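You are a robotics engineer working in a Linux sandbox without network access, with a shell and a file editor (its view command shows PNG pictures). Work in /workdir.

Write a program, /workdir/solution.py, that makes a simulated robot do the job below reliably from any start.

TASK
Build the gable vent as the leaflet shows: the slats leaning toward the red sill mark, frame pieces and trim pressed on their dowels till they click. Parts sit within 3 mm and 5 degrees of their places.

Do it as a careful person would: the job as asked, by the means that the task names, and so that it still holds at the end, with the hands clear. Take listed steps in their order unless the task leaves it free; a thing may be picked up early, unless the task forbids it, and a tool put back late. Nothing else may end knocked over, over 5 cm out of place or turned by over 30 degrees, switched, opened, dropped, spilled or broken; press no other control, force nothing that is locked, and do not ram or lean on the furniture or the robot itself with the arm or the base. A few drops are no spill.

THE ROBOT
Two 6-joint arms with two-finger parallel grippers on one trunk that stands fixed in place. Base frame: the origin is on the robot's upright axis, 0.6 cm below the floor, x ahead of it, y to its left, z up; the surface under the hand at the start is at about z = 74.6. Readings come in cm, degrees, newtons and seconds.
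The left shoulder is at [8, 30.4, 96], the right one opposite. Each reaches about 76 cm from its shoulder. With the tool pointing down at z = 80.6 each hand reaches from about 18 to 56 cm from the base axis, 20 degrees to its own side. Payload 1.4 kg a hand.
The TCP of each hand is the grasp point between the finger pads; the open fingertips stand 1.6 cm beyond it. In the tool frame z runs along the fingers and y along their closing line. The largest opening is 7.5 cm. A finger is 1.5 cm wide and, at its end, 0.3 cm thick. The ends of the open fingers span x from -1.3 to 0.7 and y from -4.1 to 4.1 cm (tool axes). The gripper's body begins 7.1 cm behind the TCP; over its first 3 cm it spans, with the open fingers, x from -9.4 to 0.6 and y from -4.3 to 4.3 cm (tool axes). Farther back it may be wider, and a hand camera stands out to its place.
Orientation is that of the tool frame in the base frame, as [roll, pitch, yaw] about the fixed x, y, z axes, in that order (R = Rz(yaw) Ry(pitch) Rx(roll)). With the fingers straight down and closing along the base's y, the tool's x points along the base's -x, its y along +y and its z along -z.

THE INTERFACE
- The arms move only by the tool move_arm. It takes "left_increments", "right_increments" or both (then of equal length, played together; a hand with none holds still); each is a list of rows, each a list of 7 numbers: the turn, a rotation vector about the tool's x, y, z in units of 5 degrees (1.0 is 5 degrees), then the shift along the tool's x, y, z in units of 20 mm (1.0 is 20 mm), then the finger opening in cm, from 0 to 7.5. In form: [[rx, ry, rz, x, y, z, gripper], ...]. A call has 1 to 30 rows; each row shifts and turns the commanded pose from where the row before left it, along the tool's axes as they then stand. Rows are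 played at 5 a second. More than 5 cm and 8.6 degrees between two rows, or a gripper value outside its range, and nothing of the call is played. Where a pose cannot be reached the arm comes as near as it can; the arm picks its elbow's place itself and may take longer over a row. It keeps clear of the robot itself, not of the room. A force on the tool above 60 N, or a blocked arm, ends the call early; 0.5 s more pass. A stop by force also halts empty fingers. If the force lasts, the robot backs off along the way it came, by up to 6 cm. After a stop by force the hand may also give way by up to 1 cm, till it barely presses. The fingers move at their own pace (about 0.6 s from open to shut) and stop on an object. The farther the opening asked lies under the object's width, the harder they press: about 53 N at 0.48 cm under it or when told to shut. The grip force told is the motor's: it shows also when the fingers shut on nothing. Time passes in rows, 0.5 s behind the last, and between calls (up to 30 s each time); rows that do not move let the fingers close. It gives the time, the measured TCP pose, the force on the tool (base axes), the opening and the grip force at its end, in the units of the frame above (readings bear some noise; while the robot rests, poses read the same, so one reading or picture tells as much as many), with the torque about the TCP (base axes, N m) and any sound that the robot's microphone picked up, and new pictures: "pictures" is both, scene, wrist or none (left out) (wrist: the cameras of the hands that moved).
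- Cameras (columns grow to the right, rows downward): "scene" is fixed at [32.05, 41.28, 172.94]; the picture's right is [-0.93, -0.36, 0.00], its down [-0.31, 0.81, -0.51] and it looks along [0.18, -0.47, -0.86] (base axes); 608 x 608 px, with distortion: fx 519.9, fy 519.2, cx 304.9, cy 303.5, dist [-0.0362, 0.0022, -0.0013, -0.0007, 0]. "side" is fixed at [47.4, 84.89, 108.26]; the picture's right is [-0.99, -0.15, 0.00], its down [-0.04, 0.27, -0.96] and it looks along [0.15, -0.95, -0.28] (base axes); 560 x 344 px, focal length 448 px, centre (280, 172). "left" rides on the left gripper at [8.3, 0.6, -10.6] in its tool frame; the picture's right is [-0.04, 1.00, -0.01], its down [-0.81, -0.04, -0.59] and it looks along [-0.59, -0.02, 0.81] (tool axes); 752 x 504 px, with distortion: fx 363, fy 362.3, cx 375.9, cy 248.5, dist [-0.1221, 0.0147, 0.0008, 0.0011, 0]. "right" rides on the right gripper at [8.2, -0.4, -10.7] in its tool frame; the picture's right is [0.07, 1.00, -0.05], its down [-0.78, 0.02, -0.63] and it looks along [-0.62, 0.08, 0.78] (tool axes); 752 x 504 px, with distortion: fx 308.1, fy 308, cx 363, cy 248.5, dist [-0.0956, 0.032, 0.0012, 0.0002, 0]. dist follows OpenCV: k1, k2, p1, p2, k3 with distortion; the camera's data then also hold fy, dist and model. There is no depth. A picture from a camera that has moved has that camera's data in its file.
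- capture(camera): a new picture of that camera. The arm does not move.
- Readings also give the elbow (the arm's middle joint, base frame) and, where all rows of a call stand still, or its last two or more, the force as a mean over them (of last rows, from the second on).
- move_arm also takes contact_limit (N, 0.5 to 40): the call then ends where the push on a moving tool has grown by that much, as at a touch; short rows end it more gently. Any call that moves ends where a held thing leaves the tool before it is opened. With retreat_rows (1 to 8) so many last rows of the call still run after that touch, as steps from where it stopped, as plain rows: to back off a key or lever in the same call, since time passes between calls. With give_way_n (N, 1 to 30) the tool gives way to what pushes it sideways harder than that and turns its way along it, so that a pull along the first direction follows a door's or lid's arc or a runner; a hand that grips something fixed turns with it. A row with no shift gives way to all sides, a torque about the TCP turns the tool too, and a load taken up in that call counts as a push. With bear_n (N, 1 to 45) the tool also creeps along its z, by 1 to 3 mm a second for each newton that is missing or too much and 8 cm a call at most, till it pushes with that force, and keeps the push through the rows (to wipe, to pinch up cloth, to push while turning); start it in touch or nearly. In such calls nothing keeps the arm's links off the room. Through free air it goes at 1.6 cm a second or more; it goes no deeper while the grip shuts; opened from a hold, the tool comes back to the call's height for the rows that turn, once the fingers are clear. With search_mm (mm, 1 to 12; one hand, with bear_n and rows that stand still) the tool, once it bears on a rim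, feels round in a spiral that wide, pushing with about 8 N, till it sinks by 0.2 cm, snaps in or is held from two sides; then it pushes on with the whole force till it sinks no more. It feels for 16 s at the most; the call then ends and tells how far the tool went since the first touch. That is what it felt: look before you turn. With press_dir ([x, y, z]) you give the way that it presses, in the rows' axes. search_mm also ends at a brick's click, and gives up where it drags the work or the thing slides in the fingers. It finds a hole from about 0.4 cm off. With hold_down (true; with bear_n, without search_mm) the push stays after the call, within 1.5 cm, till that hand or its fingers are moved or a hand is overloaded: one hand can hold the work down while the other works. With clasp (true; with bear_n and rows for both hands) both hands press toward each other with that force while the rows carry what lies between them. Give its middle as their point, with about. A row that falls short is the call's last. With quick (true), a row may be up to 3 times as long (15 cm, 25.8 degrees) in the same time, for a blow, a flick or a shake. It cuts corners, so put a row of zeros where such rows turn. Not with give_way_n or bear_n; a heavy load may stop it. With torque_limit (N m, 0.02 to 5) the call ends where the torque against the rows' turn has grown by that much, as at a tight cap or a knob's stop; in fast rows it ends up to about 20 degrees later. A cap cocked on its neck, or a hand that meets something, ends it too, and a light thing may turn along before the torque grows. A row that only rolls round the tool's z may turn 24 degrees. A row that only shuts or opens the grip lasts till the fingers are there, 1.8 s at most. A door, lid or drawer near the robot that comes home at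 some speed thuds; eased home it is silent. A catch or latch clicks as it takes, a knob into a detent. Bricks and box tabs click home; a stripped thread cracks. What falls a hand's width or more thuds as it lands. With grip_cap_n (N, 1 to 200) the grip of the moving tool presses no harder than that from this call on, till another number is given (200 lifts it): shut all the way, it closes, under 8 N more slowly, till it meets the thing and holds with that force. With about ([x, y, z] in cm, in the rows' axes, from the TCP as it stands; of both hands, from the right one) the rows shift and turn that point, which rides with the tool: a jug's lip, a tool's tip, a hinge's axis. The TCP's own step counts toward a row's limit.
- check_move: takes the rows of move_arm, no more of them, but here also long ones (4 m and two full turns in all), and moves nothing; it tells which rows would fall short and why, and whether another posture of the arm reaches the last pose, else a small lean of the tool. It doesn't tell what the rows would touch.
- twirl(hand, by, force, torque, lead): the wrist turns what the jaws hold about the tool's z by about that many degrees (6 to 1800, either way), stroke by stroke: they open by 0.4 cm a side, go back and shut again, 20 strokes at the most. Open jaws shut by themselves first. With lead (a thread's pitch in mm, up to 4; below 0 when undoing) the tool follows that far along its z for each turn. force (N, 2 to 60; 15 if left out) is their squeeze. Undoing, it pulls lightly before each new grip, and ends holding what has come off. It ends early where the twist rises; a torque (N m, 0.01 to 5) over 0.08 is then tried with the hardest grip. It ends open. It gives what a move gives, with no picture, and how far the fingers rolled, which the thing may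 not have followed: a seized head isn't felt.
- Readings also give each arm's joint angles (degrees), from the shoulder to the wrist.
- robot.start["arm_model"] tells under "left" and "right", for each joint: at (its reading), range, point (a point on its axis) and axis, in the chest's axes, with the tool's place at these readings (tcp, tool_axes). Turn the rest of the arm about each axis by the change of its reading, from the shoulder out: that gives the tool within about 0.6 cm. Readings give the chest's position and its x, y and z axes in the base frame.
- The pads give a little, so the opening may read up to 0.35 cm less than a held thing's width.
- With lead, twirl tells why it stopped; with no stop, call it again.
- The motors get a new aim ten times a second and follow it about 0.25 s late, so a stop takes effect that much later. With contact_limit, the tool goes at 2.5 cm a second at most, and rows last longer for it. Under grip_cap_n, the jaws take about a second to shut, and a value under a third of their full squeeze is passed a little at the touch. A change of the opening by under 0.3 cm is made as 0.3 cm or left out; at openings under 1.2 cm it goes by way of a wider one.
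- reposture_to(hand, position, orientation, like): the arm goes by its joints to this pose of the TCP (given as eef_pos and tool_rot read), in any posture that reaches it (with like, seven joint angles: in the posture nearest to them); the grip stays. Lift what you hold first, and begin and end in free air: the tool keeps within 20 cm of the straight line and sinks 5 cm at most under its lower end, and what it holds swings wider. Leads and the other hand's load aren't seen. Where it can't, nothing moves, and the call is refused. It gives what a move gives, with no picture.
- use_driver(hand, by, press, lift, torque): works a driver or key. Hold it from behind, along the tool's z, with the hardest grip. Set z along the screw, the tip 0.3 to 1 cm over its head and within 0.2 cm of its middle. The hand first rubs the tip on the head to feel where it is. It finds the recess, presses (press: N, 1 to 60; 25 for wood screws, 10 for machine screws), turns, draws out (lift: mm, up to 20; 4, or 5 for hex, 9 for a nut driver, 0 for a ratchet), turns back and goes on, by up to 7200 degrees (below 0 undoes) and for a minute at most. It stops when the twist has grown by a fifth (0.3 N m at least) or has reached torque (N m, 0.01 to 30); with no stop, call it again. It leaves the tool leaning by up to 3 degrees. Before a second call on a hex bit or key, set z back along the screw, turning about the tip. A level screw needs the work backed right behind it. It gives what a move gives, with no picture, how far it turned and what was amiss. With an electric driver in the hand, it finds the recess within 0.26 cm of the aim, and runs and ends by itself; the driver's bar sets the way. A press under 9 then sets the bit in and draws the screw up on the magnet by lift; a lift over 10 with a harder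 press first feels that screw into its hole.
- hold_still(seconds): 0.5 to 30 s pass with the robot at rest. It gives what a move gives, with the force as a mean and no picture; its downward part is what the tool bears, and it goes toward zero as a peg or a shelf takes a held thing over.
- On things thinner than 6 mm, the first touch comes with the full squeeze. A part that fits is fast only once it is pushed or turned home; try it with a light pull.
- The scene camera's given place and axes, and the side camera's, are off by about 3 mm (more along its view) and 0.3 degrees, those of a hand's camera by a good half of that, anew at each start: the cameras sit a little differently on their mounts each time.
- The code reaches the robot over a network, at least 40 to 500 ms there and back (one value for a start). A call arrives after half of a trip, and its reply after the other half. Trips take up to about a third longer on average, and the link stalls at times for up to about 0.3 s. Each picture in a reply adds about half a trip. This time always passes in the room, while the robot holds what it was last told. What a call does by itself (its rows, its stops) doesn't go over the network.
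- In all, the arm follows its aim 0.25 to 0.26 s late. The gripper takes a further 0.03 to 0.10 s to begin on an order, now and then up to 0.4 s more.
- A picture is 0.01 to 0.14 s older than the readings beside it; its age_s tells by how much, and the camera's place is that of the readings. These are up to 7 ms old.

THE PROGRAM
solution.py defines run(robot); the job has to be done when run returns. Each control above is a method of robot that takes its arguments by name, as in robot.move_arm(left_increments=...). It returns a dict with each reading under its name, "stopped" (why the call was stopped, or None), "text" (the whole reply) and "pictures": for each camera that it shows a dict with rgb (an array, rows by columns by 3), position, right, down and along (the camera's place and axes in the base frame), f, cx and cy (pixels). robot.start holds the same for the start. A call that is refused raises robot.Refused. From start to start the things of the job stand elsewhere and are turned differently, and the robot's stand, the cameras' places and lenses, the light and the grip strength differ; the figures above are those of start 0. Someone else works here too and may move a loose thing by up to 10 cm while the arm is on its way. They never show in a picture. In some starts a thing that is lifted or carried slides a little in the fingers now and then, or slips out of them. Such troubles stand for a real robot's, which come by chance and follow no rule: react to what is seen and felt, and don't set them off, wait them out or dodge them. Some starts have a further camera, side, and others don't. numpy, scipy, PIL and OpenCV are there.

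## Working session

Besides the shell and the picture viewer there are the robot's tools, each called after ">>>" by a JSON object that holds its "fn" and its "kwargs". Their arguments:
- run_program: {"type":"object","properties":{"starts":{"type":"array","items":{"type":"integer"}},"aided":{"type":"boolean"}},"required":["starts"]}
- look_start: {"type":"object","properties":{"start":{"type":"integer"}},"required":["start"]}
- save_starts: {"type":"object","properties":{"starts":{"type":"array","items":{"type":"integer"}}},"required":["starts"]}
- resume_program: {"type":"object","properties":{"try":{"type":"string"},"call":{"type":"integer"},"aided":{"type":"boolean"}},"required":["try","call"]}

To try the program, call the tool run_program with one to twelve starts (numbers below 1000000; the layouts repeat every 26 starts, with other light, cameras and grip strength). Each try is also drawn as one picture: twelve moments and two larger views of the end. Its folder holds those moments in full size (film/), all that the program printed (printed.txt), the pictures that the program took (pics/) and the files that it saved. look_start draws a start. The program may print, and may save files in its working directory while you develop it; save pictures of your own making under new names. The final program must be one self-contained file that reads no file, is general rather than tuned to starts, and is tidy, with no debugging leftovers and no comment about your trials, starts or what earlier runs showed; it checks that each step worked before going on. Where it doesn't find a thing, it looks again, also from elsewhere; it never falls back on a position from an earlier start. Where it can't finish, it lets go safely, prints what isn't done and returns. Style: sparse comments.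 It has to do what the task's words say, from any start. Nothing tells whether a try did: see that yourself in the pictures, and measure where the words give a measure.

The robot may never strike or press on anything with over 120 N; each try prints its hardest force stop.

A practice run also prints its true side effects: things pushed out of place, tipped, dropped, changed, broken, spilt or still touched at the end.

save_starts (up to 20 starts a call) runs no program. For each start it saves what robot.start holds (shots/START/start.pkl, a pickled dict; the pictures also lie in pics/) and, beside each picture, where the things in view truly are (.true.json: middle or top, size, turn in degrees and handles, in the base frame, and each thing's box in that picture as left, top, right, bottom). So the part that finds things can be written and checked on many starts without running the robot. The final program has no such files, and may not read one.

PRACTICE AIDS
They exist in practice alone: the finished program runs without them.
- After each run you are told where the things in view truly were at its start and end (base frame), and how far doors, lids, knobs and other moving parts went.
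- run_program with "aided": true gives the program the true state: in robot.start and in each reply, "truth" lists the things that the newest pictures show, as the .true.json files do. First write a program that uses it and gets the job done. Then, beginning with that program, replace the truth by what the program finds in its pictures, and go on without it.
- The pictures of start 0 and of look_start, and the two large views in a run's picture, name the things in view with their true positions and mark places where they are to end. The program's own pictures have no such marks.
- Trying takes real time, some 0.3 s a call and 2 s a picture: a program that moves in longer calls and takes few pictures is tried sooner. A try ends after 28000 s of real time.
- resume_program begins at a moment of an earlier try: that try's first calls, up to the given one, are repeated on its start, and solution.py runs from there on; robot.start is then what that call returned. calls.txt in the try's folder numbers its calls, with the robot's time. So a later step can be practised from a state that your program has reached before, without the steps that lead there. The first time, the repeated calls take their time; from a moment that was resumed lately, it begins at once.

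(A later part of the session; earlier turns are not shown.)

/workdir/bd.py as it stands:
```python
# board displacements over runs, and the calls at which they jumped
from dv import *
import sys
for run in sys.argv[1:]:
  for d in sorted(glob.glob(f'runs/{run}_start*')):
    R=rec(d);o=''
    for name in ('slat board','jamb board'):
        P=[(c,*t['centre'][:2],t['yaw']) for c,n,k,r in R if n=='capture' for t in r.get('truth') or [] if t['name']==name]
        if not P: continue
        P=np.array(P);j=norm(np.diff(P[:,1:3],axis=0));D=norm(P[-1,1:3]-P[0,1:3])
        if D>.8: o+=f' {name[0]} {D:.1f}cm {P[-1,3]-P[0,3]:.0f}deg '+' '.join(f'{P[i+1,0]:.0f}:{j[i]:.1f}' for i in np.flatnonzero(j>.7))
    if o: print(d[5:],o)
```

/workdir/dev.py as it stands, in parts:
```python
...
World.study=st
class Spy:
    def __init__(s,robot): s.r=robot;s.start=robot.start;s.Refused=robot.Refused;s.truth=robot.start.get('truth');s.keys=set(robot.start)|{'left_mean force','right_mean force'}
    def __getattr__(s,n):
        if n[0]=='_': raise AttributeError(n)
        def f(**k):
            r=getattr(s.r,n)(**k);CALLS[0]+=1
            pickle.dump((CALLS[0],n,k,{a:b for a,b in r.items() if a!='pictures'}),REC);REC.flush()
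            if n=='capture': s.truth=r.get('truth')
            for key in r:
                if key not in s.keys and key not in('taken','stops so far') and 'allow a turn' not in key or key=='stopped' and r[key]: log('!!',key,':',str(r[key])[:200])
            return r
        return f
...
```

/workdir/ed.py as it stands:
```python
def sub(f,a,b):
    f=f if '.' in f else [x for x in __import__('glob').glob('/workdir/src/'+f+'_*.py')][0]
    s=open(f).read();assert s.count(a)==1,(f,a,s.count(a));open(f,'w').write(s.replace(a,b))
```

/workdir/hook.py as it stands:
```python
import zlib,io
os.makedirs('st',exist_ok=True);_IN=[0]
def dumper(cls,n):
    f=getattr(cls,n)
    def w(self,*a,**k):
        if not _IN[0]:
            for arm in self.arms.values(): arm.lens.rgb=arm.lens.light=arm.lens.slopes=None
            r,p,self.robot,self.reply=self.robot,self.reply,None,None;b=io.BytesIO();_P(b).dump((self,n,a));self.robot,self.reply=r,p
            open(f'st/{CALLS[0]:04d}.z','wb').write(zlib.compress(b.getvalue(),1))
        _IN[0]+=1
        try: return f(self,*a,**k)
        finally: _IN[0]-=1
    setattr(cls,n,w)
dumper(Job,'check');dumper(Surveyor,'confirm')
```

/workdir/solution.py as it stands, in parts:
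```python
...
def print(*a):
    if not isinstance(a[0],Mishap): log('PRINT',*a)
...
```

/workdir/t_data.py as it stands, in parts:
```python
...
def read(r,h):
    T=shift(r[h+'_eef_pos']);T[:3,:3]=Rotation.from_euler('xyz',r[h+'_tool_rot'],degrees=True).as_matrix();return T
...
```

```bash
cd /workdir && cat > /tmp/e.py <<'E'
from ed import sub
sub('f','''            body.grade = grade
''','')
E
python3 - < /tmp/e.py; grep -n "\.grade" *.py | grep -v "^lib\|^solution"; sed -i 's/^class Spy:/Body.grade=0\nclass Spy:/' dev.py; cat build.py; cat src/a_geometry.py src/c_vision.py
```

```text
dev.py:68:        o+=f' {b.kind[:2]}{b.grade*100:.0f}'+(f'({d:.1f},{a:.0f}/{getattr(x,"tilt",0):.0f})' if d>.7 or abs(a-getattr(x,"tilt",0))>4 else '')
dev.py:125:        for b in self.world.known(*k): log('found',brief(b),f'{b.grade:.2f}',b.pose[2,:3])
sv.py:21:        o+=f' {b.kind[:2]}{b.grade*100:.0f}'
t2.py:18:        d=min((apart(b.pose,x.pose) for x in T if x.kind==b.kind),default=(0,0));o+=f' | {b.grade:.2f} {d[0]:.1f}cm {d[1]:.0f}d'
t3.py:8:        o+=f' {b.kind[:2]}{b.grade*100:.0f}'+(f'({d:.1f},{a:.0f}/{getattr(x,"tilt",0):.0f})' if d>.6 or a>3 else '')
import glob,sys
src=''.join(open(f).read() for f in sorted(glob.glob('/workdir/src/*.py')))
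open('/workdir/lib.py','w').write(src)
if len(sys.argv)>1:
    open('/workdir/solution.py','w').write(src.rstrip()+'\n' if sys.argv[1]=='final' else src+''.join(open(f).read() for f in sys.argv[1:]))
"""Builds the gable vent: jambs, rails, slats, long trims, short trims. Units: cm, degrees, newtons."""
import contextlib
import copy
import itertools

import cv2
import numpy as np
from scipy.ndimage import grey_erosion
from scipy.spatial.transform import Rotation

# ---------------------------------------------------------------- geometry

X, Y, Z = np.eye(3)
SIDE = {"left": 1, "right": -1}
OTHER = {"left": "right", "right": "left"}


def shift(p):
    p = np.asarray(p, float)
    T = np.tile(np.eye(4), p.shape[:-1] + (1, 1))
    T[..., :3, 3] = p
    return T


def turn(axis, angle):
    a = np.radians(np.asarray(angle, float))
    i, j = {"x": (1, 2), "y": (2, 0), "z": (0, 1)}[axis]
    T = np.tile(np.eye(4), a.shape + (1, 1))
    T[..., i, i] = T[..., j, j] = np.cos(a)
    T[..., j, i] = np.sin(a)
    T[..., i, j] = -np.sin(a)
    return T


def inv(T):
    out = np.array(T)
    out[..., :3, :3] = np.swapaxes(T[..., :3, :3], -1, -2)
    out[..., :3, 3] = -np.einsum("...ji,...j->...i", T[..., :3, :3], T[..., :3, 3])
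    return out


def apply(T, points):
    if T.ndim == 2:
        return np.asarray(points, float) @ T[:3, :3].T + T[:3, 3]
    return points @ np.swapaxes(T[..., :3, :3], -1, -2) + T[..., None, :3, 3]


def norm(v):
    return np.linalg.norm(v, axis=-1)


def unit(v):
    return v / (norm(v)[..., None] + 1e-12)


def twist(d, pivot=(0, 0, 0)):
    """Motion by a rotation vector d[:3] about the pivot and a shift d[3:6]."""
    T = np.eye(4)
    T[:3, :3] = Rotation.from_rotvec(d[:3], degrees=True).as_matrix()
    T[:3, 3] = np.asarray(d[3:6]) + pivot - T[:3, :3] @ pivot
    return T


def between(A, B):
    """The twist about A's origin that takes pose A to pose B."""
    w = Rotation.from_matrix(B[..., :3, :3] @ np.swapaxes(A[..., :3, :3], -1, -2)).as_rotvec(degrees=True)
    return np.concatenate([w, B[..., :3, 3] - A[..., :3, 3]], -1)


def apart(A, B):
    d = between(A, B)
    return norm(d[..., 3:]), norm(d[..., :3])


def line(A, B, cm=2.0, degrees=7.0):
    d = between(A, B)
    n = int(max(1, np.ceil(norm(d[3:]) / cm), np.ceil(norm(d[:3]) / degrees)))
    return np.array([twist(d * k / n, A[:3, 3]) @ A for k in range(1, n + 1)])


def spread(degrees, cm, axes=None):
    """Square root of a twist's covariance, from its deviations along the axes of a pose."""
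    S = np.diag(np.r_[np.ones(3) * degrees, np.ones(3) * cm])
    return S if axes is None else np.kron(np.eye(2), axes[:3, :3]) @ S


def carry(pose, pivot):
    """Turns a twist in a pose's own axes into one about the pivot in base axes."""
    R = pose[:3, :3]
    return np.block([[R, 0 * R], [np.radians(np.cross(R.T, pivot - pose[:3, 3]).T), R]])


def grid(*ranges):
    return np.array(list(itertools.product(*ranges)), float)


def heading(v):
    return np.degrees(np.arctan2(v[..., 1], v[..., 0]))


def wrap(angle):
    return (angle + 180) % 360 - 180


def ramp(value, zero, one):
    return np.clip((value - zero) / (one - zero), 0, 1)


def in_batches(function, items, size):
    return np.concatenate([function(some) for some in np.array_split(items, len(items) // size + 1)])


# ---------------------------------------------------------------- arm kinematics

DOWN = turn("y", 180)
UPPER_ARM, FOREARM, WRIST, TOOL = 26.4, (24.5, 0, 6.0), 7.4, (-4.4, 0, -16.63)
JOINT_LOW = np.array([-100, -60, -64, -178, -88, -118.0])
JOINT_HIGH = np.array([100, 118, 85, -2, 88, 118.0])
LINK_WEIGHTS = [((0, 0, 0), 0), ((0, 0, 13), 10), ((12, 0, 5), 10), ((0, 0, -3), 4), ((0, 0, -2), 4), ((0, 0, -7), 7)]


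def shoulder(side):
    return np.array([6.0, 30.0 * SIDE[side], 96.0])


def links(side, q):
    """Poses of the six joints and the tool."""
    q = np.asarray(q, float)
    steps = [shoulder(side), (2, 0, 0), (0, 0, UPPER_ARM), FOREARM, (0, 0, -WRIST), (0, 0, 0)]
    T, out = np.eye(4), []
    for k, (step, axis) in enumerate(zip(steps, "zyyyxz")):
        T = T @ shift(step) @ turn(axis, q[..., k])
        out.append(T)
    return out + [T @ shift(TOOL) @ DOWN]


def forward(side, q):
    return links(side, q)[-1]


def inverse(side, T):
    R = (T @ DOWN)[..., :3, :3]
    w = T[..., :3, 3] - R @ np.array(TOOL) - shoulder(side)
    swing = heading(w)
    R = turn("z", -swing)[..., :3, :3] @ R
    pitch = np.arctan2(R[..., 0, 2], R[..., 2, 2])
    lean = -np.arcsin(np.clip(R[..., 1, 2], -1, 1))
    roll = np.arctan2(R[..., 1, 0], R[..., 1, 1])
    out, up = norm(w[..., :2]) - 2 + WRIST * np.sin(pitch), w[..., 2] + WRIST * np.cos(pitch)
    a, b, d = UPPER_ARM, norm(FOREARM), np.hypot(out, up)
    bend = np.arccos(np.clip((d * d - a * a - b * b) / (2 * a * b), -1, 1)) - np.maximum(d - a - b, 0) / 10
    lift = np.arctan2(out, up) - np.arccos(np.clip((d * d + a * a - b * b) / (2 * a * d), -1, 1))
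    elbow = bend - np.arctan2(FOREARM[0], FOREARM[2])
    return np.stack([swing, *np.degrees([lift, elbow, pitch - lift - elbow, lean, roll])], -1)


def slack(q):
    """Degrees left to the nearest joint limit, of which those of a straightening elbow count for little."""
    return np.minimum((q - JOINT_LOW) * (1, 1, 0.35, 1, 1, 1), JOINT_HIGH - q).min(-1)


def screws(side, q, pivot):
    """The twist about the pivot that a degree of each joint makes; a column for each joint."""
    joints = links(side, q)
    axes = np.stack([T[..., :3, k] for T, k in zip(joints, (2, 1, 1, 1, 0, 2))], -2)
    levers = np.stack([pivot - T[..., :3, 3] for T in joints[:6]], -2)
    return np.swapaxes(np.concatenate([axes, np.radians(np.cross(axes, levers))], -1), -1, -2)


def own_load(side, q):
    """The torques (N m) that the arm's weight puts on its joints."""
    joints, weight, moment, torques = links(side, q), 0, 0, []
    for T, k, (centre, newtons) in zip(joints[5::-1], (2, 0, 1, 1, 1, 2), LINK_WEIGHTS[::-1]):
        weight, moment = weight + newtons, moment + newtons * (T[..., :3, :3] @ centre + T[..., :3, 3])
        torques.append((np.cross(Z, moment - weight * T[..., :3, 3]) * T[..., :3, k]).sum(-1) / 100)
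    return np.stack(torques[::-1], -1)


# ---------------------------------------------------------------- pictures

OPPONENT = np.array([[0.3, 0.5, 0.2], [1.1, -1.1, 0], [0.45, 0.45, -0.9]], np.float32)
LINE_ERROR = 0.45  # pixels


def lookup(image, uv):
    """Bilinear samples of an image at any array of pixel positions."""
    flat = np.asarray(uv, np.float32).reshape(-1, 2)
    padded = np.zeros((len(flat) // 512 * 512 + 512, 2), np.float32)
    padded[:len(flat)] = flat
    out = cv2.remap(image, padded.reshape(-1, 512, 2), None, cv2.INTER_LINEAR, borderMode=cv2.BORDER_REPLICATE)
    return out.reshape(len(padded), -1)[:len(flat)].reshape(np.shape(uv)[:-1] + image.shape[2:]).astype(np.float32)


def likeness(material, rgb):
    """From 0 to 1: how well colours suit a material."""
    r, g, b = np.moveaxis(np.log(rgb + 12), -1, 0)
    red, yellow, glare = r - g, g - b, ramp(rgb[..., 0], 215, 250)
    if material == "any":
        return np.ones_like(red)
    if material == "green":
        return ramp(red, -0.02, -0.1)
    if material == "screen":
        return ramp(rgb[..., 1], 170, 110) * ramp(abs(red), 0.25, 0.14) * ramp(yellow, 0.25, 0.12)
    if material == "red":
        return ramp(red, 0.3, 0.55)
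    if material == "cedar":
        return ramp(red - 0.25 * yellow, 0.1, 0.2)
    if material == "white":
        shade = ramp(rgb[..., 1], 170, 120)
        return ramp(abs(red) - 0.08 * shade, 0.17, 0.11) * ramp(yellow - 0.12 * shade, 0.17, 0.08) * ramp(rgb[..., 1], 35, 70)
    return ramp(red, -0.1, -0.02) * ramp(red, 0.38, 0.27) * ramp(yellow + 0.05 * glare, 0.02, 0.09)


class View:
    """A picture with its camera; `blocked` marks the pixels that the robot covers."""

    def __init__(self, picture):
        smooth = cv2.GaussianBlur(np.asarray(picture["rgb"], np.float32), (0, 0), 0.7)
        self.rgb, self.gain, self.size = np.uint8(smooth + 0.49), 1, np.array(smooth.shape[1::-1])
        self.focal = np.array([picture["f"], picture.get("fy", picture["f"])])
        self.centre = np.array([picture["cx"], picture["cy"]])
        self.dist = np.array(picture.get("dist", np.zeros(5)), float)
        self.pose = shift(picture["position"])
        self.pose[:3, :3] = Rotation.from_matrix(np.transpose([picture[k] for k in ("right", "down", "along")])).as_matrix()
        self.widest = 1.3 * norm(self.size / 2 / self.focal)
        self.blocked = np.zeros(self.rgb.shape[:2], np.uint8)
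        colour = 100 * smooth @ OPPONENT.T
        self.light = np.uint16(cv2.GaussianBlur(colour[..., 0], (0, 0), 3) + 4000)
        self.slopes = [np.int16(cv2.Scharr(colour, cv2.CV_32F, *d, scale=1 / 32)) for d in ((1, 0), (0, 1))]
        self.grain = float(np.percentile(norm(self.slopes[0][::3, ::3]), 35))

    @property
    def eye(self):
        return self.pose[:3, 3]

    def project(self, points):
        p = (points - self.eye) @ self.pose[:3, :3]
        depth = np.maximum(p[..., 2], 1e-2)
        x, y = p[..., 0] / depth, p[..., 1] / depth
        k1, k2, p1, p2, k3 = self.dist
        near = x * x + y * y < self.widest ** 2
        r = np.where(near, x * x + y * y, self.widest ** 2)
        gain = 1 + r * (k1 + r * (k2 + r * k3))
        u = x * gain + near * (2 * p1 * x * y + p2 * (r + 2 * x * x))
        v = y * gain + near * (2 * p2 * x * y + p1 * (r + 2 * y * y))
        return np.clip(np.stack([u, v], -1) * self.focal + self.centre, -4000, 4000)

    def rays(self, uv):
        flat = seen = (uv - self.centre) / self.focal
        for _ in range(10):
            rays = np.concatenate([flat, np.ones_like(flat[..., :1])], -1) @ self.pose[:3, :3].T
            flat = flat + seen - (self.project(self.eye + rays) - self.centre) / self.focal
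        return rays

    def free(self, uv, border=3):
        inside = ((uv > border) & (uv < self.size - 1 - border)).all(-1)
        px = np.clip(np.rint(uv).astype(int), 0, self.size - 1)
        return inside & (self.blocked[px[..., 1], px[..., 0]] == 0)

    def sees(self, points, things):
        seen = self.free(self.project(points))
        for thing in things if seen.any() else ():
            back = inv(thing.pose)
            eye, index = apply(back, self.eye), np.flatnonzero(seen)
            rays = apply(back, points[index]) - eye
            near = norm(np.cross(unit(rays), eye)) < norm(thing.shape.half)
            index, rays = index[near], rays[near] + 1e-9
            for centre, half in thing.shape.boxes:
                a, b = (centre - half + 0.012 - eye) / rays, (centre + half - 0.012 - eye) / rays
                enter, leave = np.minimum(a, b).max(1), np.maximum(a, b).min(1)
                seen[index[(enter < leave) & (enter < 1) & (leave > 0)]] = False
        return seen

    def likeness(self, material, uv):
        return likeness(material, lookup(self.rgb, uv) * self.gain)


def outline(view, thing, others, spacing):
    """Visible edge samples: place, picture normal, weight, half length in pixels, which sides show the thing, line."""
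    shape, R = thing.shape, thing.pose[:3, :3]
    points = apply(thing.pose, shape.points)
    uv = view.project(points)
    run = view.project(points + shape.steps @ R.T) - uv
    share = np.minimum(norm(run) * np.maximum(shape.weights, 1) / spacing, 1) * view.free(uv) * (norm(points - view.eye) > 5)
    facing = np.einsum("nfk,nk->nf", shape.faces, unit(points - view.eye) @ R).max(1)
    share *= (facing > 0.08) | ~shape.faces[:, 1].any(1)
    index = np.flatnonzero(np.diff(np.floor(np.r_[0, np.cumsum(share)] + 0.5)))
    index = index[view.sees(points[index], [thing, *others])]
    points, uv, run = points[index], uv[index], run[index]
    normal = unit(run[:, ::-1] * (1, -1))
    inward = np.einsum("nfk,nk->nf", view.project(points[:, None] + shape.faces[index] @ R.T * 0.5) - uv[:, None], normal)
    sides = np.stack([(inward < -0.8).any(1), (inward > 0.8).any(1)], 1)
    reach = np.minimum(shape.room[index] * norm(run) / norm(shape.steps[index]) * 0.7, 4)
    found = [(points, normal, np.minimum(shape.weights[index], 1), reach, sides, shape.lines[index])]
    for k, foot in enumerate(shape.dowels):
        rings = apply(thing.pose, foot + shape.dowel_rings)
        across = 2 * shape.dowel_rings[0, 0, 0] * view.focal[0] / norm(rings[0, 0] - view.eye)
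        if across < 5 or not view.sees(rings.mean(1)[1:], [thing, *others]).all():
            continue
        flat = view.project(rings)
        up = np.radians(heading(flat[2].mean(0) - flat[0].mean(0)))
        a = up + np.radians([90, 270, 90, 270, 0, 180, 45, 135, 225, 315][:10 if across > 12 else 6])
        normal = np.c_[np.cos(a), np.sin(a)]
        best = (flat.reshape(-1, 2) @ normal.T).argmax(0)
        points = rings.reshape(-1, 3)[best]
        k4 = best[:4] % rings.shape[1]
        points[:4] = rings[0, k4] + (rings[1, k4] - rings[0, k4]) * np.array([0.3, 0.3, 0.7, 0.7])[:, None]
        keep = view.sees(points, [thing, *others])
        n = keep.sum()
        found.append((points[keep], normal[keep], np.ones(n), np.full(n, across / 10), np.zeros((n, 2), bool), [-1 - k] * n))
    return [np.concatenate(column) for column in zip(*found)]


class Edges:
    """The picture's edges near a model's outline: per sample, a few offsets along the normal with their strengths."""

    def __init__(self, views, things, others, pivot, root, spacing, widest):
        rows = []
        for view, thing in itertools.product(views, things):
            rest = [t for t in (*things, *others) if t is not thing]
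            points, normal, weight, reach, sides, lines = outline(view, thing, rest, spacing)
            if not len(points):
                continue
            uv = view.project(points)
            slope = np.einsum("nak,nk->na", view.project(points[:, None] + 0.01 * np.eye(3)) - uv[:, None], normal) * 100
            arm = points - pivot
            jacobian = np.c_[np.radians(np.cross(arm, slope)), slope, (arm * slope).sum(1)]
            span = int(np.clip(2.5 * np.percentile(norm(jacobian[:, :len(root)] @ root), 90) + 3, 4, widest))
            offset, strength = self.search(view, thing.shape.material, uv, normal, reach, sides, span)
            rows.append((jacobian, weight, offset, strength, slope, lines + 1000 * len(rows)))
        self.count = sum(len(r[0]) for r in rows)
        if self.count:
            self.jacobian, self.weight, self.offset, self.strength, self.slope, lines = map(np.concatenate, zip(*rows))
            self.firsts = np.flatnonzero(np.diff(lines, prepend=np.inf))

    @staticmethod
    def search(view, material, uv, normal, reach, sides, span, keep=7):
        tangent = normal[:, ::-1] * (1, -1)
        steps = np.arange(-span - 1, span + 2)
        spots = uv[:, None] + steps[:, None] * normal[:, None]
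        taps = spots + (np.linspace(-1, 1, 3)[:, None, None] * reach[:, None] * tangent)[:, :, None]
        gx, gy = (lookup(g, taps).mean(0) for g in view.slopes)
        across, along = (norm(gx * d[:, 0, None, None] + gy * d[:, 1, None, None]) for d in (normal, tangent))
        before, here, after = across[:, :-2], across[:, 1:-1], across[:, 2:]
        clear = np.maximum(here - 1.2 * along[:, 1:-1] - 0.6 * view.grain, 0) * ((here > before) & (here >= after))
        clear = clear / (clear + 0.012 * lookup(view.light, spots[:, 1:-1]))
        offset = steps[1:-1] + np.clip(0.5 * (after - before) / np.maximum(2 * here - before - after, 1e-6), -0.5, 0.5)
        for side, k in zip(sides.T, (-2, 2)):
            like = view.likeness(material, spots[side, 1:-1] + k * normal[side, None])
            clear[side] *= 0.25 + 0.75 * like
        best = np.argsort(-clear, 1)[:, :keep]
        return np.take_along_axis(offset, best, 1), np.take_along_axis(clear, best, 1)

    def match(self, moved, blur):
        return self.strength * np.exp(-0.5 * ((self.offset - moved[:, None]) / blur) ** 2)

    def score(self, moved, blur):
        return self.weight @ self.match(moved, blur).max(1)

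    def explore(self, J, home, count):
        """Good starting points among many random draws from the prior."""
        draws = np.random.default_rng(0).normal(size=(count, J.shape[1])) * np.linspace(0.3, 1.4, count)[:, None] + home
        blur = np.clip(np.median(norm(J)) / 3, 1.2, 4)
        steps = np.arange(-45, 46)
        table = (self.strength[:, :, None] * np.exp(-0.5 * ((self.offset[:, :, None] - steps) / blur) ** 2)).max(1)
        cells = np.clip(np.rint(draws @ J.T).astype(int) + 45, 0, 90)
        scores = table[np.arange(len(J)), cells] @ self.weight - ((draws - home) ** 2).sum(1) / 2
        return draws[np.argsort(-scores)[:8]], blur

    def equations(self, J, w, aim):
        """Normal equations, allowing that each line as a whole is seen a little off its place."""
        rows = np.c_[J, aim]
        sums = np.add.reduceat(rows.T * w, self.firsts, 1)
        both = (rows.T * w) @ rows - sums / (np.add.reduceat(w, self.firsts) + LINE_ERROR ** -2) @ sums.T
        return both[:-1, :-1], both[:-1, -1]

    def descend(self, J, home, u, blurs):
        for blur in blurs:
            match = self.match(J @ u, blur)
            total = match.sum(1)
            aim = (match * self.offset).sum(1) / (total + 1e-9)
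            w = self.weight * total / (total + 0.15) / max(blur, 0.8) ** 2
            info, pull = self.equations(J, w, aim)
            u = np.linalg.solve(info + np.eye(len(u)), pull + home)
        return self.score(J @ u, 1.0) - ((u - home) ** 2).sum() / 2, u, w, aim


def joinery(view, thing, others):
    """Evidence, for or against, that dowels stick out and holes gape where a thing has them."""
    points, normal, _, reach, _, lines = outline(view, thing, others, 9)
    steep, pins, total = unit(view.eye - thing.middle) @ thing.pose[:3, 2], lines < 0, 0.0
    if pins.any():
        inside = np.tile((True, False), (pins.sum(), 1))
        offset, strength = Edges.search(view, "pine", view.project(points[pins]), normal[pins], reach[pins], inside, 4)
        total += ((strength * np.exp(-offset ** 2 / 6)).max(1) - 0.25).sum() / 6 * ramp(abs(steep), 0.8, 0.55)
    for hole in thing.shape.holes:
        ring = apply(thing.pose, hole + np.vstack([0 * Z, 0.65 * turn("z", range(0, 360, 60))[:, :3, 0]]))
        if -steep * view.focal[0] / norm(ring[0] - view.eye) > 5 and view.sees(ring, [thing, *others]).all():
            light = lookup(view.rgb, view.project(ring)).mean(1) + 1
            total += np.clip(1 - 2.7 * light[0] / np.median(light[1:]), -0.3, 0.7)
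    return total


def agreement(met):
    """From 0 to 1, out of how much was met and how much was looked for: of a whole outline, and of its ends."""
    return min(met[0, 0] / (met[0, 1] + 2), 1.35 * (met[1, 0] + 2) / (met[1, 1] + 3))


class Fit:
    """Moves things as one body, within the prior `root`, till their outlines meet the pictures' edges.

    A seventh row of root lets their size change. info and pull are the normal equations for a further twist and
    change of size."""

    def __init__(self, views, things, others, root, pivot=None, spacing=7, draws=1500, rounds=3, fine=False):
        pivot = things[0].middle if pivot is None else pivot
        others = [t for t in others if t not in things]
        u = np.zeros(root.shape[1])
        self.motion, self.growth = np.eye(4), 0.0
        for k in range(fine, fine + rounds):
            moved = [Thing(t.kind, t.shape.scaled(1 + self.growth), self.motion @ t.pose) for t in things]
            edges = Edges(views, moved, others, apply(self.motion, pivot), root, spacing * (1 if k else 1.5),
                          (40, 7, 4)[min(k, 2)])
            if edges.count < 8:
                self.met = np.zeros((2, 2))
                break
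            J = edges.jacobian[:, :len(root)] @ root
            starts, blurs = [0 * u], [2, 1.5, 1, 0.8, 0.7] if k < 2 else [0.8, 0.7, 0.6]
            if k == 0 and draws:
                more, blur = edges.explore(J, -u, draws)
                starts, blurs = starts + list(more), np.geomspace(1.5 * blur, 1, 8)
            _, step, w, aim = max((edges.descend(J, -u, start, blurs) for start in starts), key=lambda r: r[0])
            u = u + step
            self.motion, self.growth = twist(root @ u, pivot), sum(root[6:] @ u)
            weights = edges.weight * (unit(edges.slope) @ moved[0].pose[:3, 1]) ** [[0], [2]]
            self.met = np.c_[weights @ edges.match(J @ step, 1.0).max(1), weights.sum(1)]
            self.info, self.pull = edges.equations(edges.jacobian, w, aim - J @ step)
        self.pose, self.quality, self.count = self.motion @ things[0].pose, agreement(self.met), self.met[0, 1]
```

```bash
cd /workdir && head -c 900 runs/038_start74/calls.txt; echo; ls runs/038_start74/pics | head -5; cat smoke.py; python3 build.py dev.py hook.py && python3 smoke.py | tail -3; python3 build.py final; python3 -m pyflakes solution.py 2>&1 | head; awk 'length>128' solution.py | wc -l; wc solution.py; grep -n "#" solution.py | grep -v "# ------" | cut -c1-190; df -h /workdir | tail -1
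```

```text
1 3.2 s move_arm
2 6.5 s move_arm
3 7.7 s hold_still
4 7.9 s capture
5 9.7 s hold_still
6 9.9 s capture
7 15.2 s move_arm
8 16.4 s hold_still
9 16.5 s capture
10 21.8 s move_arm
11 27.6 s move_arm
12 28.8 s hold_still
13 29.0 s capture
14 35.2 s move_arm
15 39.0 s move_arm
16 40.2 s hold_still
17 40.4 s capture
18 45.3 s move_arm
19 46.5 s hold_still
20 46.6 s capture
21 49.9 s move_arm
22 51.1 s hold_still
23 51.3 s capture
24 54.2 s move_arm
25 55.4 s hold_still
26 55.6 s capture
27 61.0 s move_arm
28 67.7 s move_arm
29 68.9 s hold_still
30 69.1 s capture
31 73.4 s move_arm
32 74.6 s hold_still
33 74.8 s capture
34 78.3 s move_arm
35 79.5 s hold_still
36 79.7 s capture
37 83.5 s move_arm
38 84.7 s hold_still
39 84.9 s capture
40 88.4 s move_arm
41 124.2 s move_arm
42 125.6 s hold_still
43 125.8 s capture
44 126.1 s capture
45 128.3 s move_arm
46 129.4 s move_arm
47 130.6 s move_arm
48 
788_right.json
788_right.png
793_right.json
793_right.png
794_scene.json
import runpy,pickle,os
os.makedirs('/tmp/x_start0',exist_ok=True);os.chdir('/tmp/x_start0')
class R:
    start=pickle.load(open('/workdir/shots/0/start.pkl','rb'));n=0
    class Refused(Exception): pass
    def __getattr__(s,n):
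        def f(**k):
            R.n+=1
            if R.n>12: raise R.Refused('enough')
            return {**R.start,'stopped':None}
        return f
runpy.run_path('/workdir/solution.py')['run'](R())
os.system('tail -n 8 log.txt')
 12  PRINT enough
 12 PRINT Not done: left jamb, right jamb, head rail, sill rail, slat 5, slat 4, slat 3, slat 2, slat 1, left trim, right trim, head trim, sill trim
 12 END 1s 2cpu MB 149
python3.13: No module named pyflakes
4
  2495  15911 130020 solution.py
200:        # Which material shows where, in units of half, and what share of it is enough.
370:LINE_ERROR = 0.45  # pixels
712:# A finger's sections: tool z, tool x of its back edge, thickness.
718:# Balls round the gripper's motor, the camera and its boom: tool x, y, z and radius.
724:# A joint trails its aim by up to FRICTION; that lag builds up by STICKING times the joint's own motion.
775:        # Rows: joint offsets, twist of the base, sag per N m, backlash, what varies from posture to posture.
869:# The robot's platform, mast and shoulders, as boxes.
905:        # The arms stay short of what may stand behind the farthest thing of the kit.
1105:                # Lines that are printed on the leaflet have white on both sides.
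1255:        options, upright = [], 0.3 if self.world.edge is None else 0.08  # parts are laid out upright, but fall any way
1303:NO = 40.0  # a cost from here on means that it can't be done
1305:# A grasp's figures: which way round, place along the part, tilt, depth, gap beside the part, skew in yaw and in roll.
1314:SHY_RADII = ROUGH_RADII + 1.3 * (ROUGH_RADII == LIMB_RADIUS)  # the robot keeps its arms farther apart than they are thick
1315:SLIPPED = shift(0.3 * Z) @ turn("y", 6)  # how a grip may give while its part is worked in
1436:        if part.kind == "slat" and abs(pose[2, 2]) > 0.9:  # a skew grip would wedge it in its rack
1516:            def aside(x):  # a grasp at one end that leans away leaves room for the other hand
1908:        if abs(aim - arm.aim).max() > 2.2:  # the robot has changed its commanded pose, as it does after falling short
2078:# One corner goes in first and is laid against its wall, then the other end comes down: depth, tilt, shift along the part.
2453:            if "trim" in part.kind:  # its two faces look much alike, and it only clicks with the beads up
/dev/vda        252G   26G   56G  32% /
```

```bash
cd /workdir && cat > un.py <<'E'
import ast,re,collections
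s=open('/workdir/solution.py').read();t=ast.parse(s)
c=collections.Counter(re.findall(r'[A-Za-z_]\w*',s))
for n in ast.walk(t):
    if isinstance(n,(ast.FunctionDef,ast.ClassDef)) and c[n.name]<2 and n.name!='run' and n.name[:2]!='__': print('unused def',n.name)
    if isinstance(n,ast.Name) and isinstance(n.ctx,ast.Store) and c[n.id]<2: print('unused name',n.id,n.lineno)
loads={n.attr for n in ast.walk(t) if isinstance(n,ast.Attribute) and isinstance(n.ctx,ast.Load)}
print('attrs never read',{n.attr for n in ast.walk(t) if isinstance(n,ast.Attribute) and isinstance(n.ctx,ast.Store)}-loads)
for f in ast.walk(t):
    if isinstance(f,ast.FunctionDef):
        st={n.id for n in ast.walk(f) if isinstance(n,ast.Name) and isinstance(n.ctx,ast.Store)}|{a.arg for a in f.args.args}
        ld={n.id for n in ast.walk(f) if isinstance(n,ast.Name) and isinstance(n.ctx,ast.Load)}
        if st-ld-{'_','self'}: print(f.name,st-ld-{'_','self'})
E
python3 un.py; awk 'length>128{print FNR": "length}' solution.py; rm -rf /tmp/src_ctx11_a; cp -r src /tmp/src_ctx11_a
```

```text
unused def wrap
attrs never read set()
1448: 135
1571: 130
1620: 130
2236: 129
```

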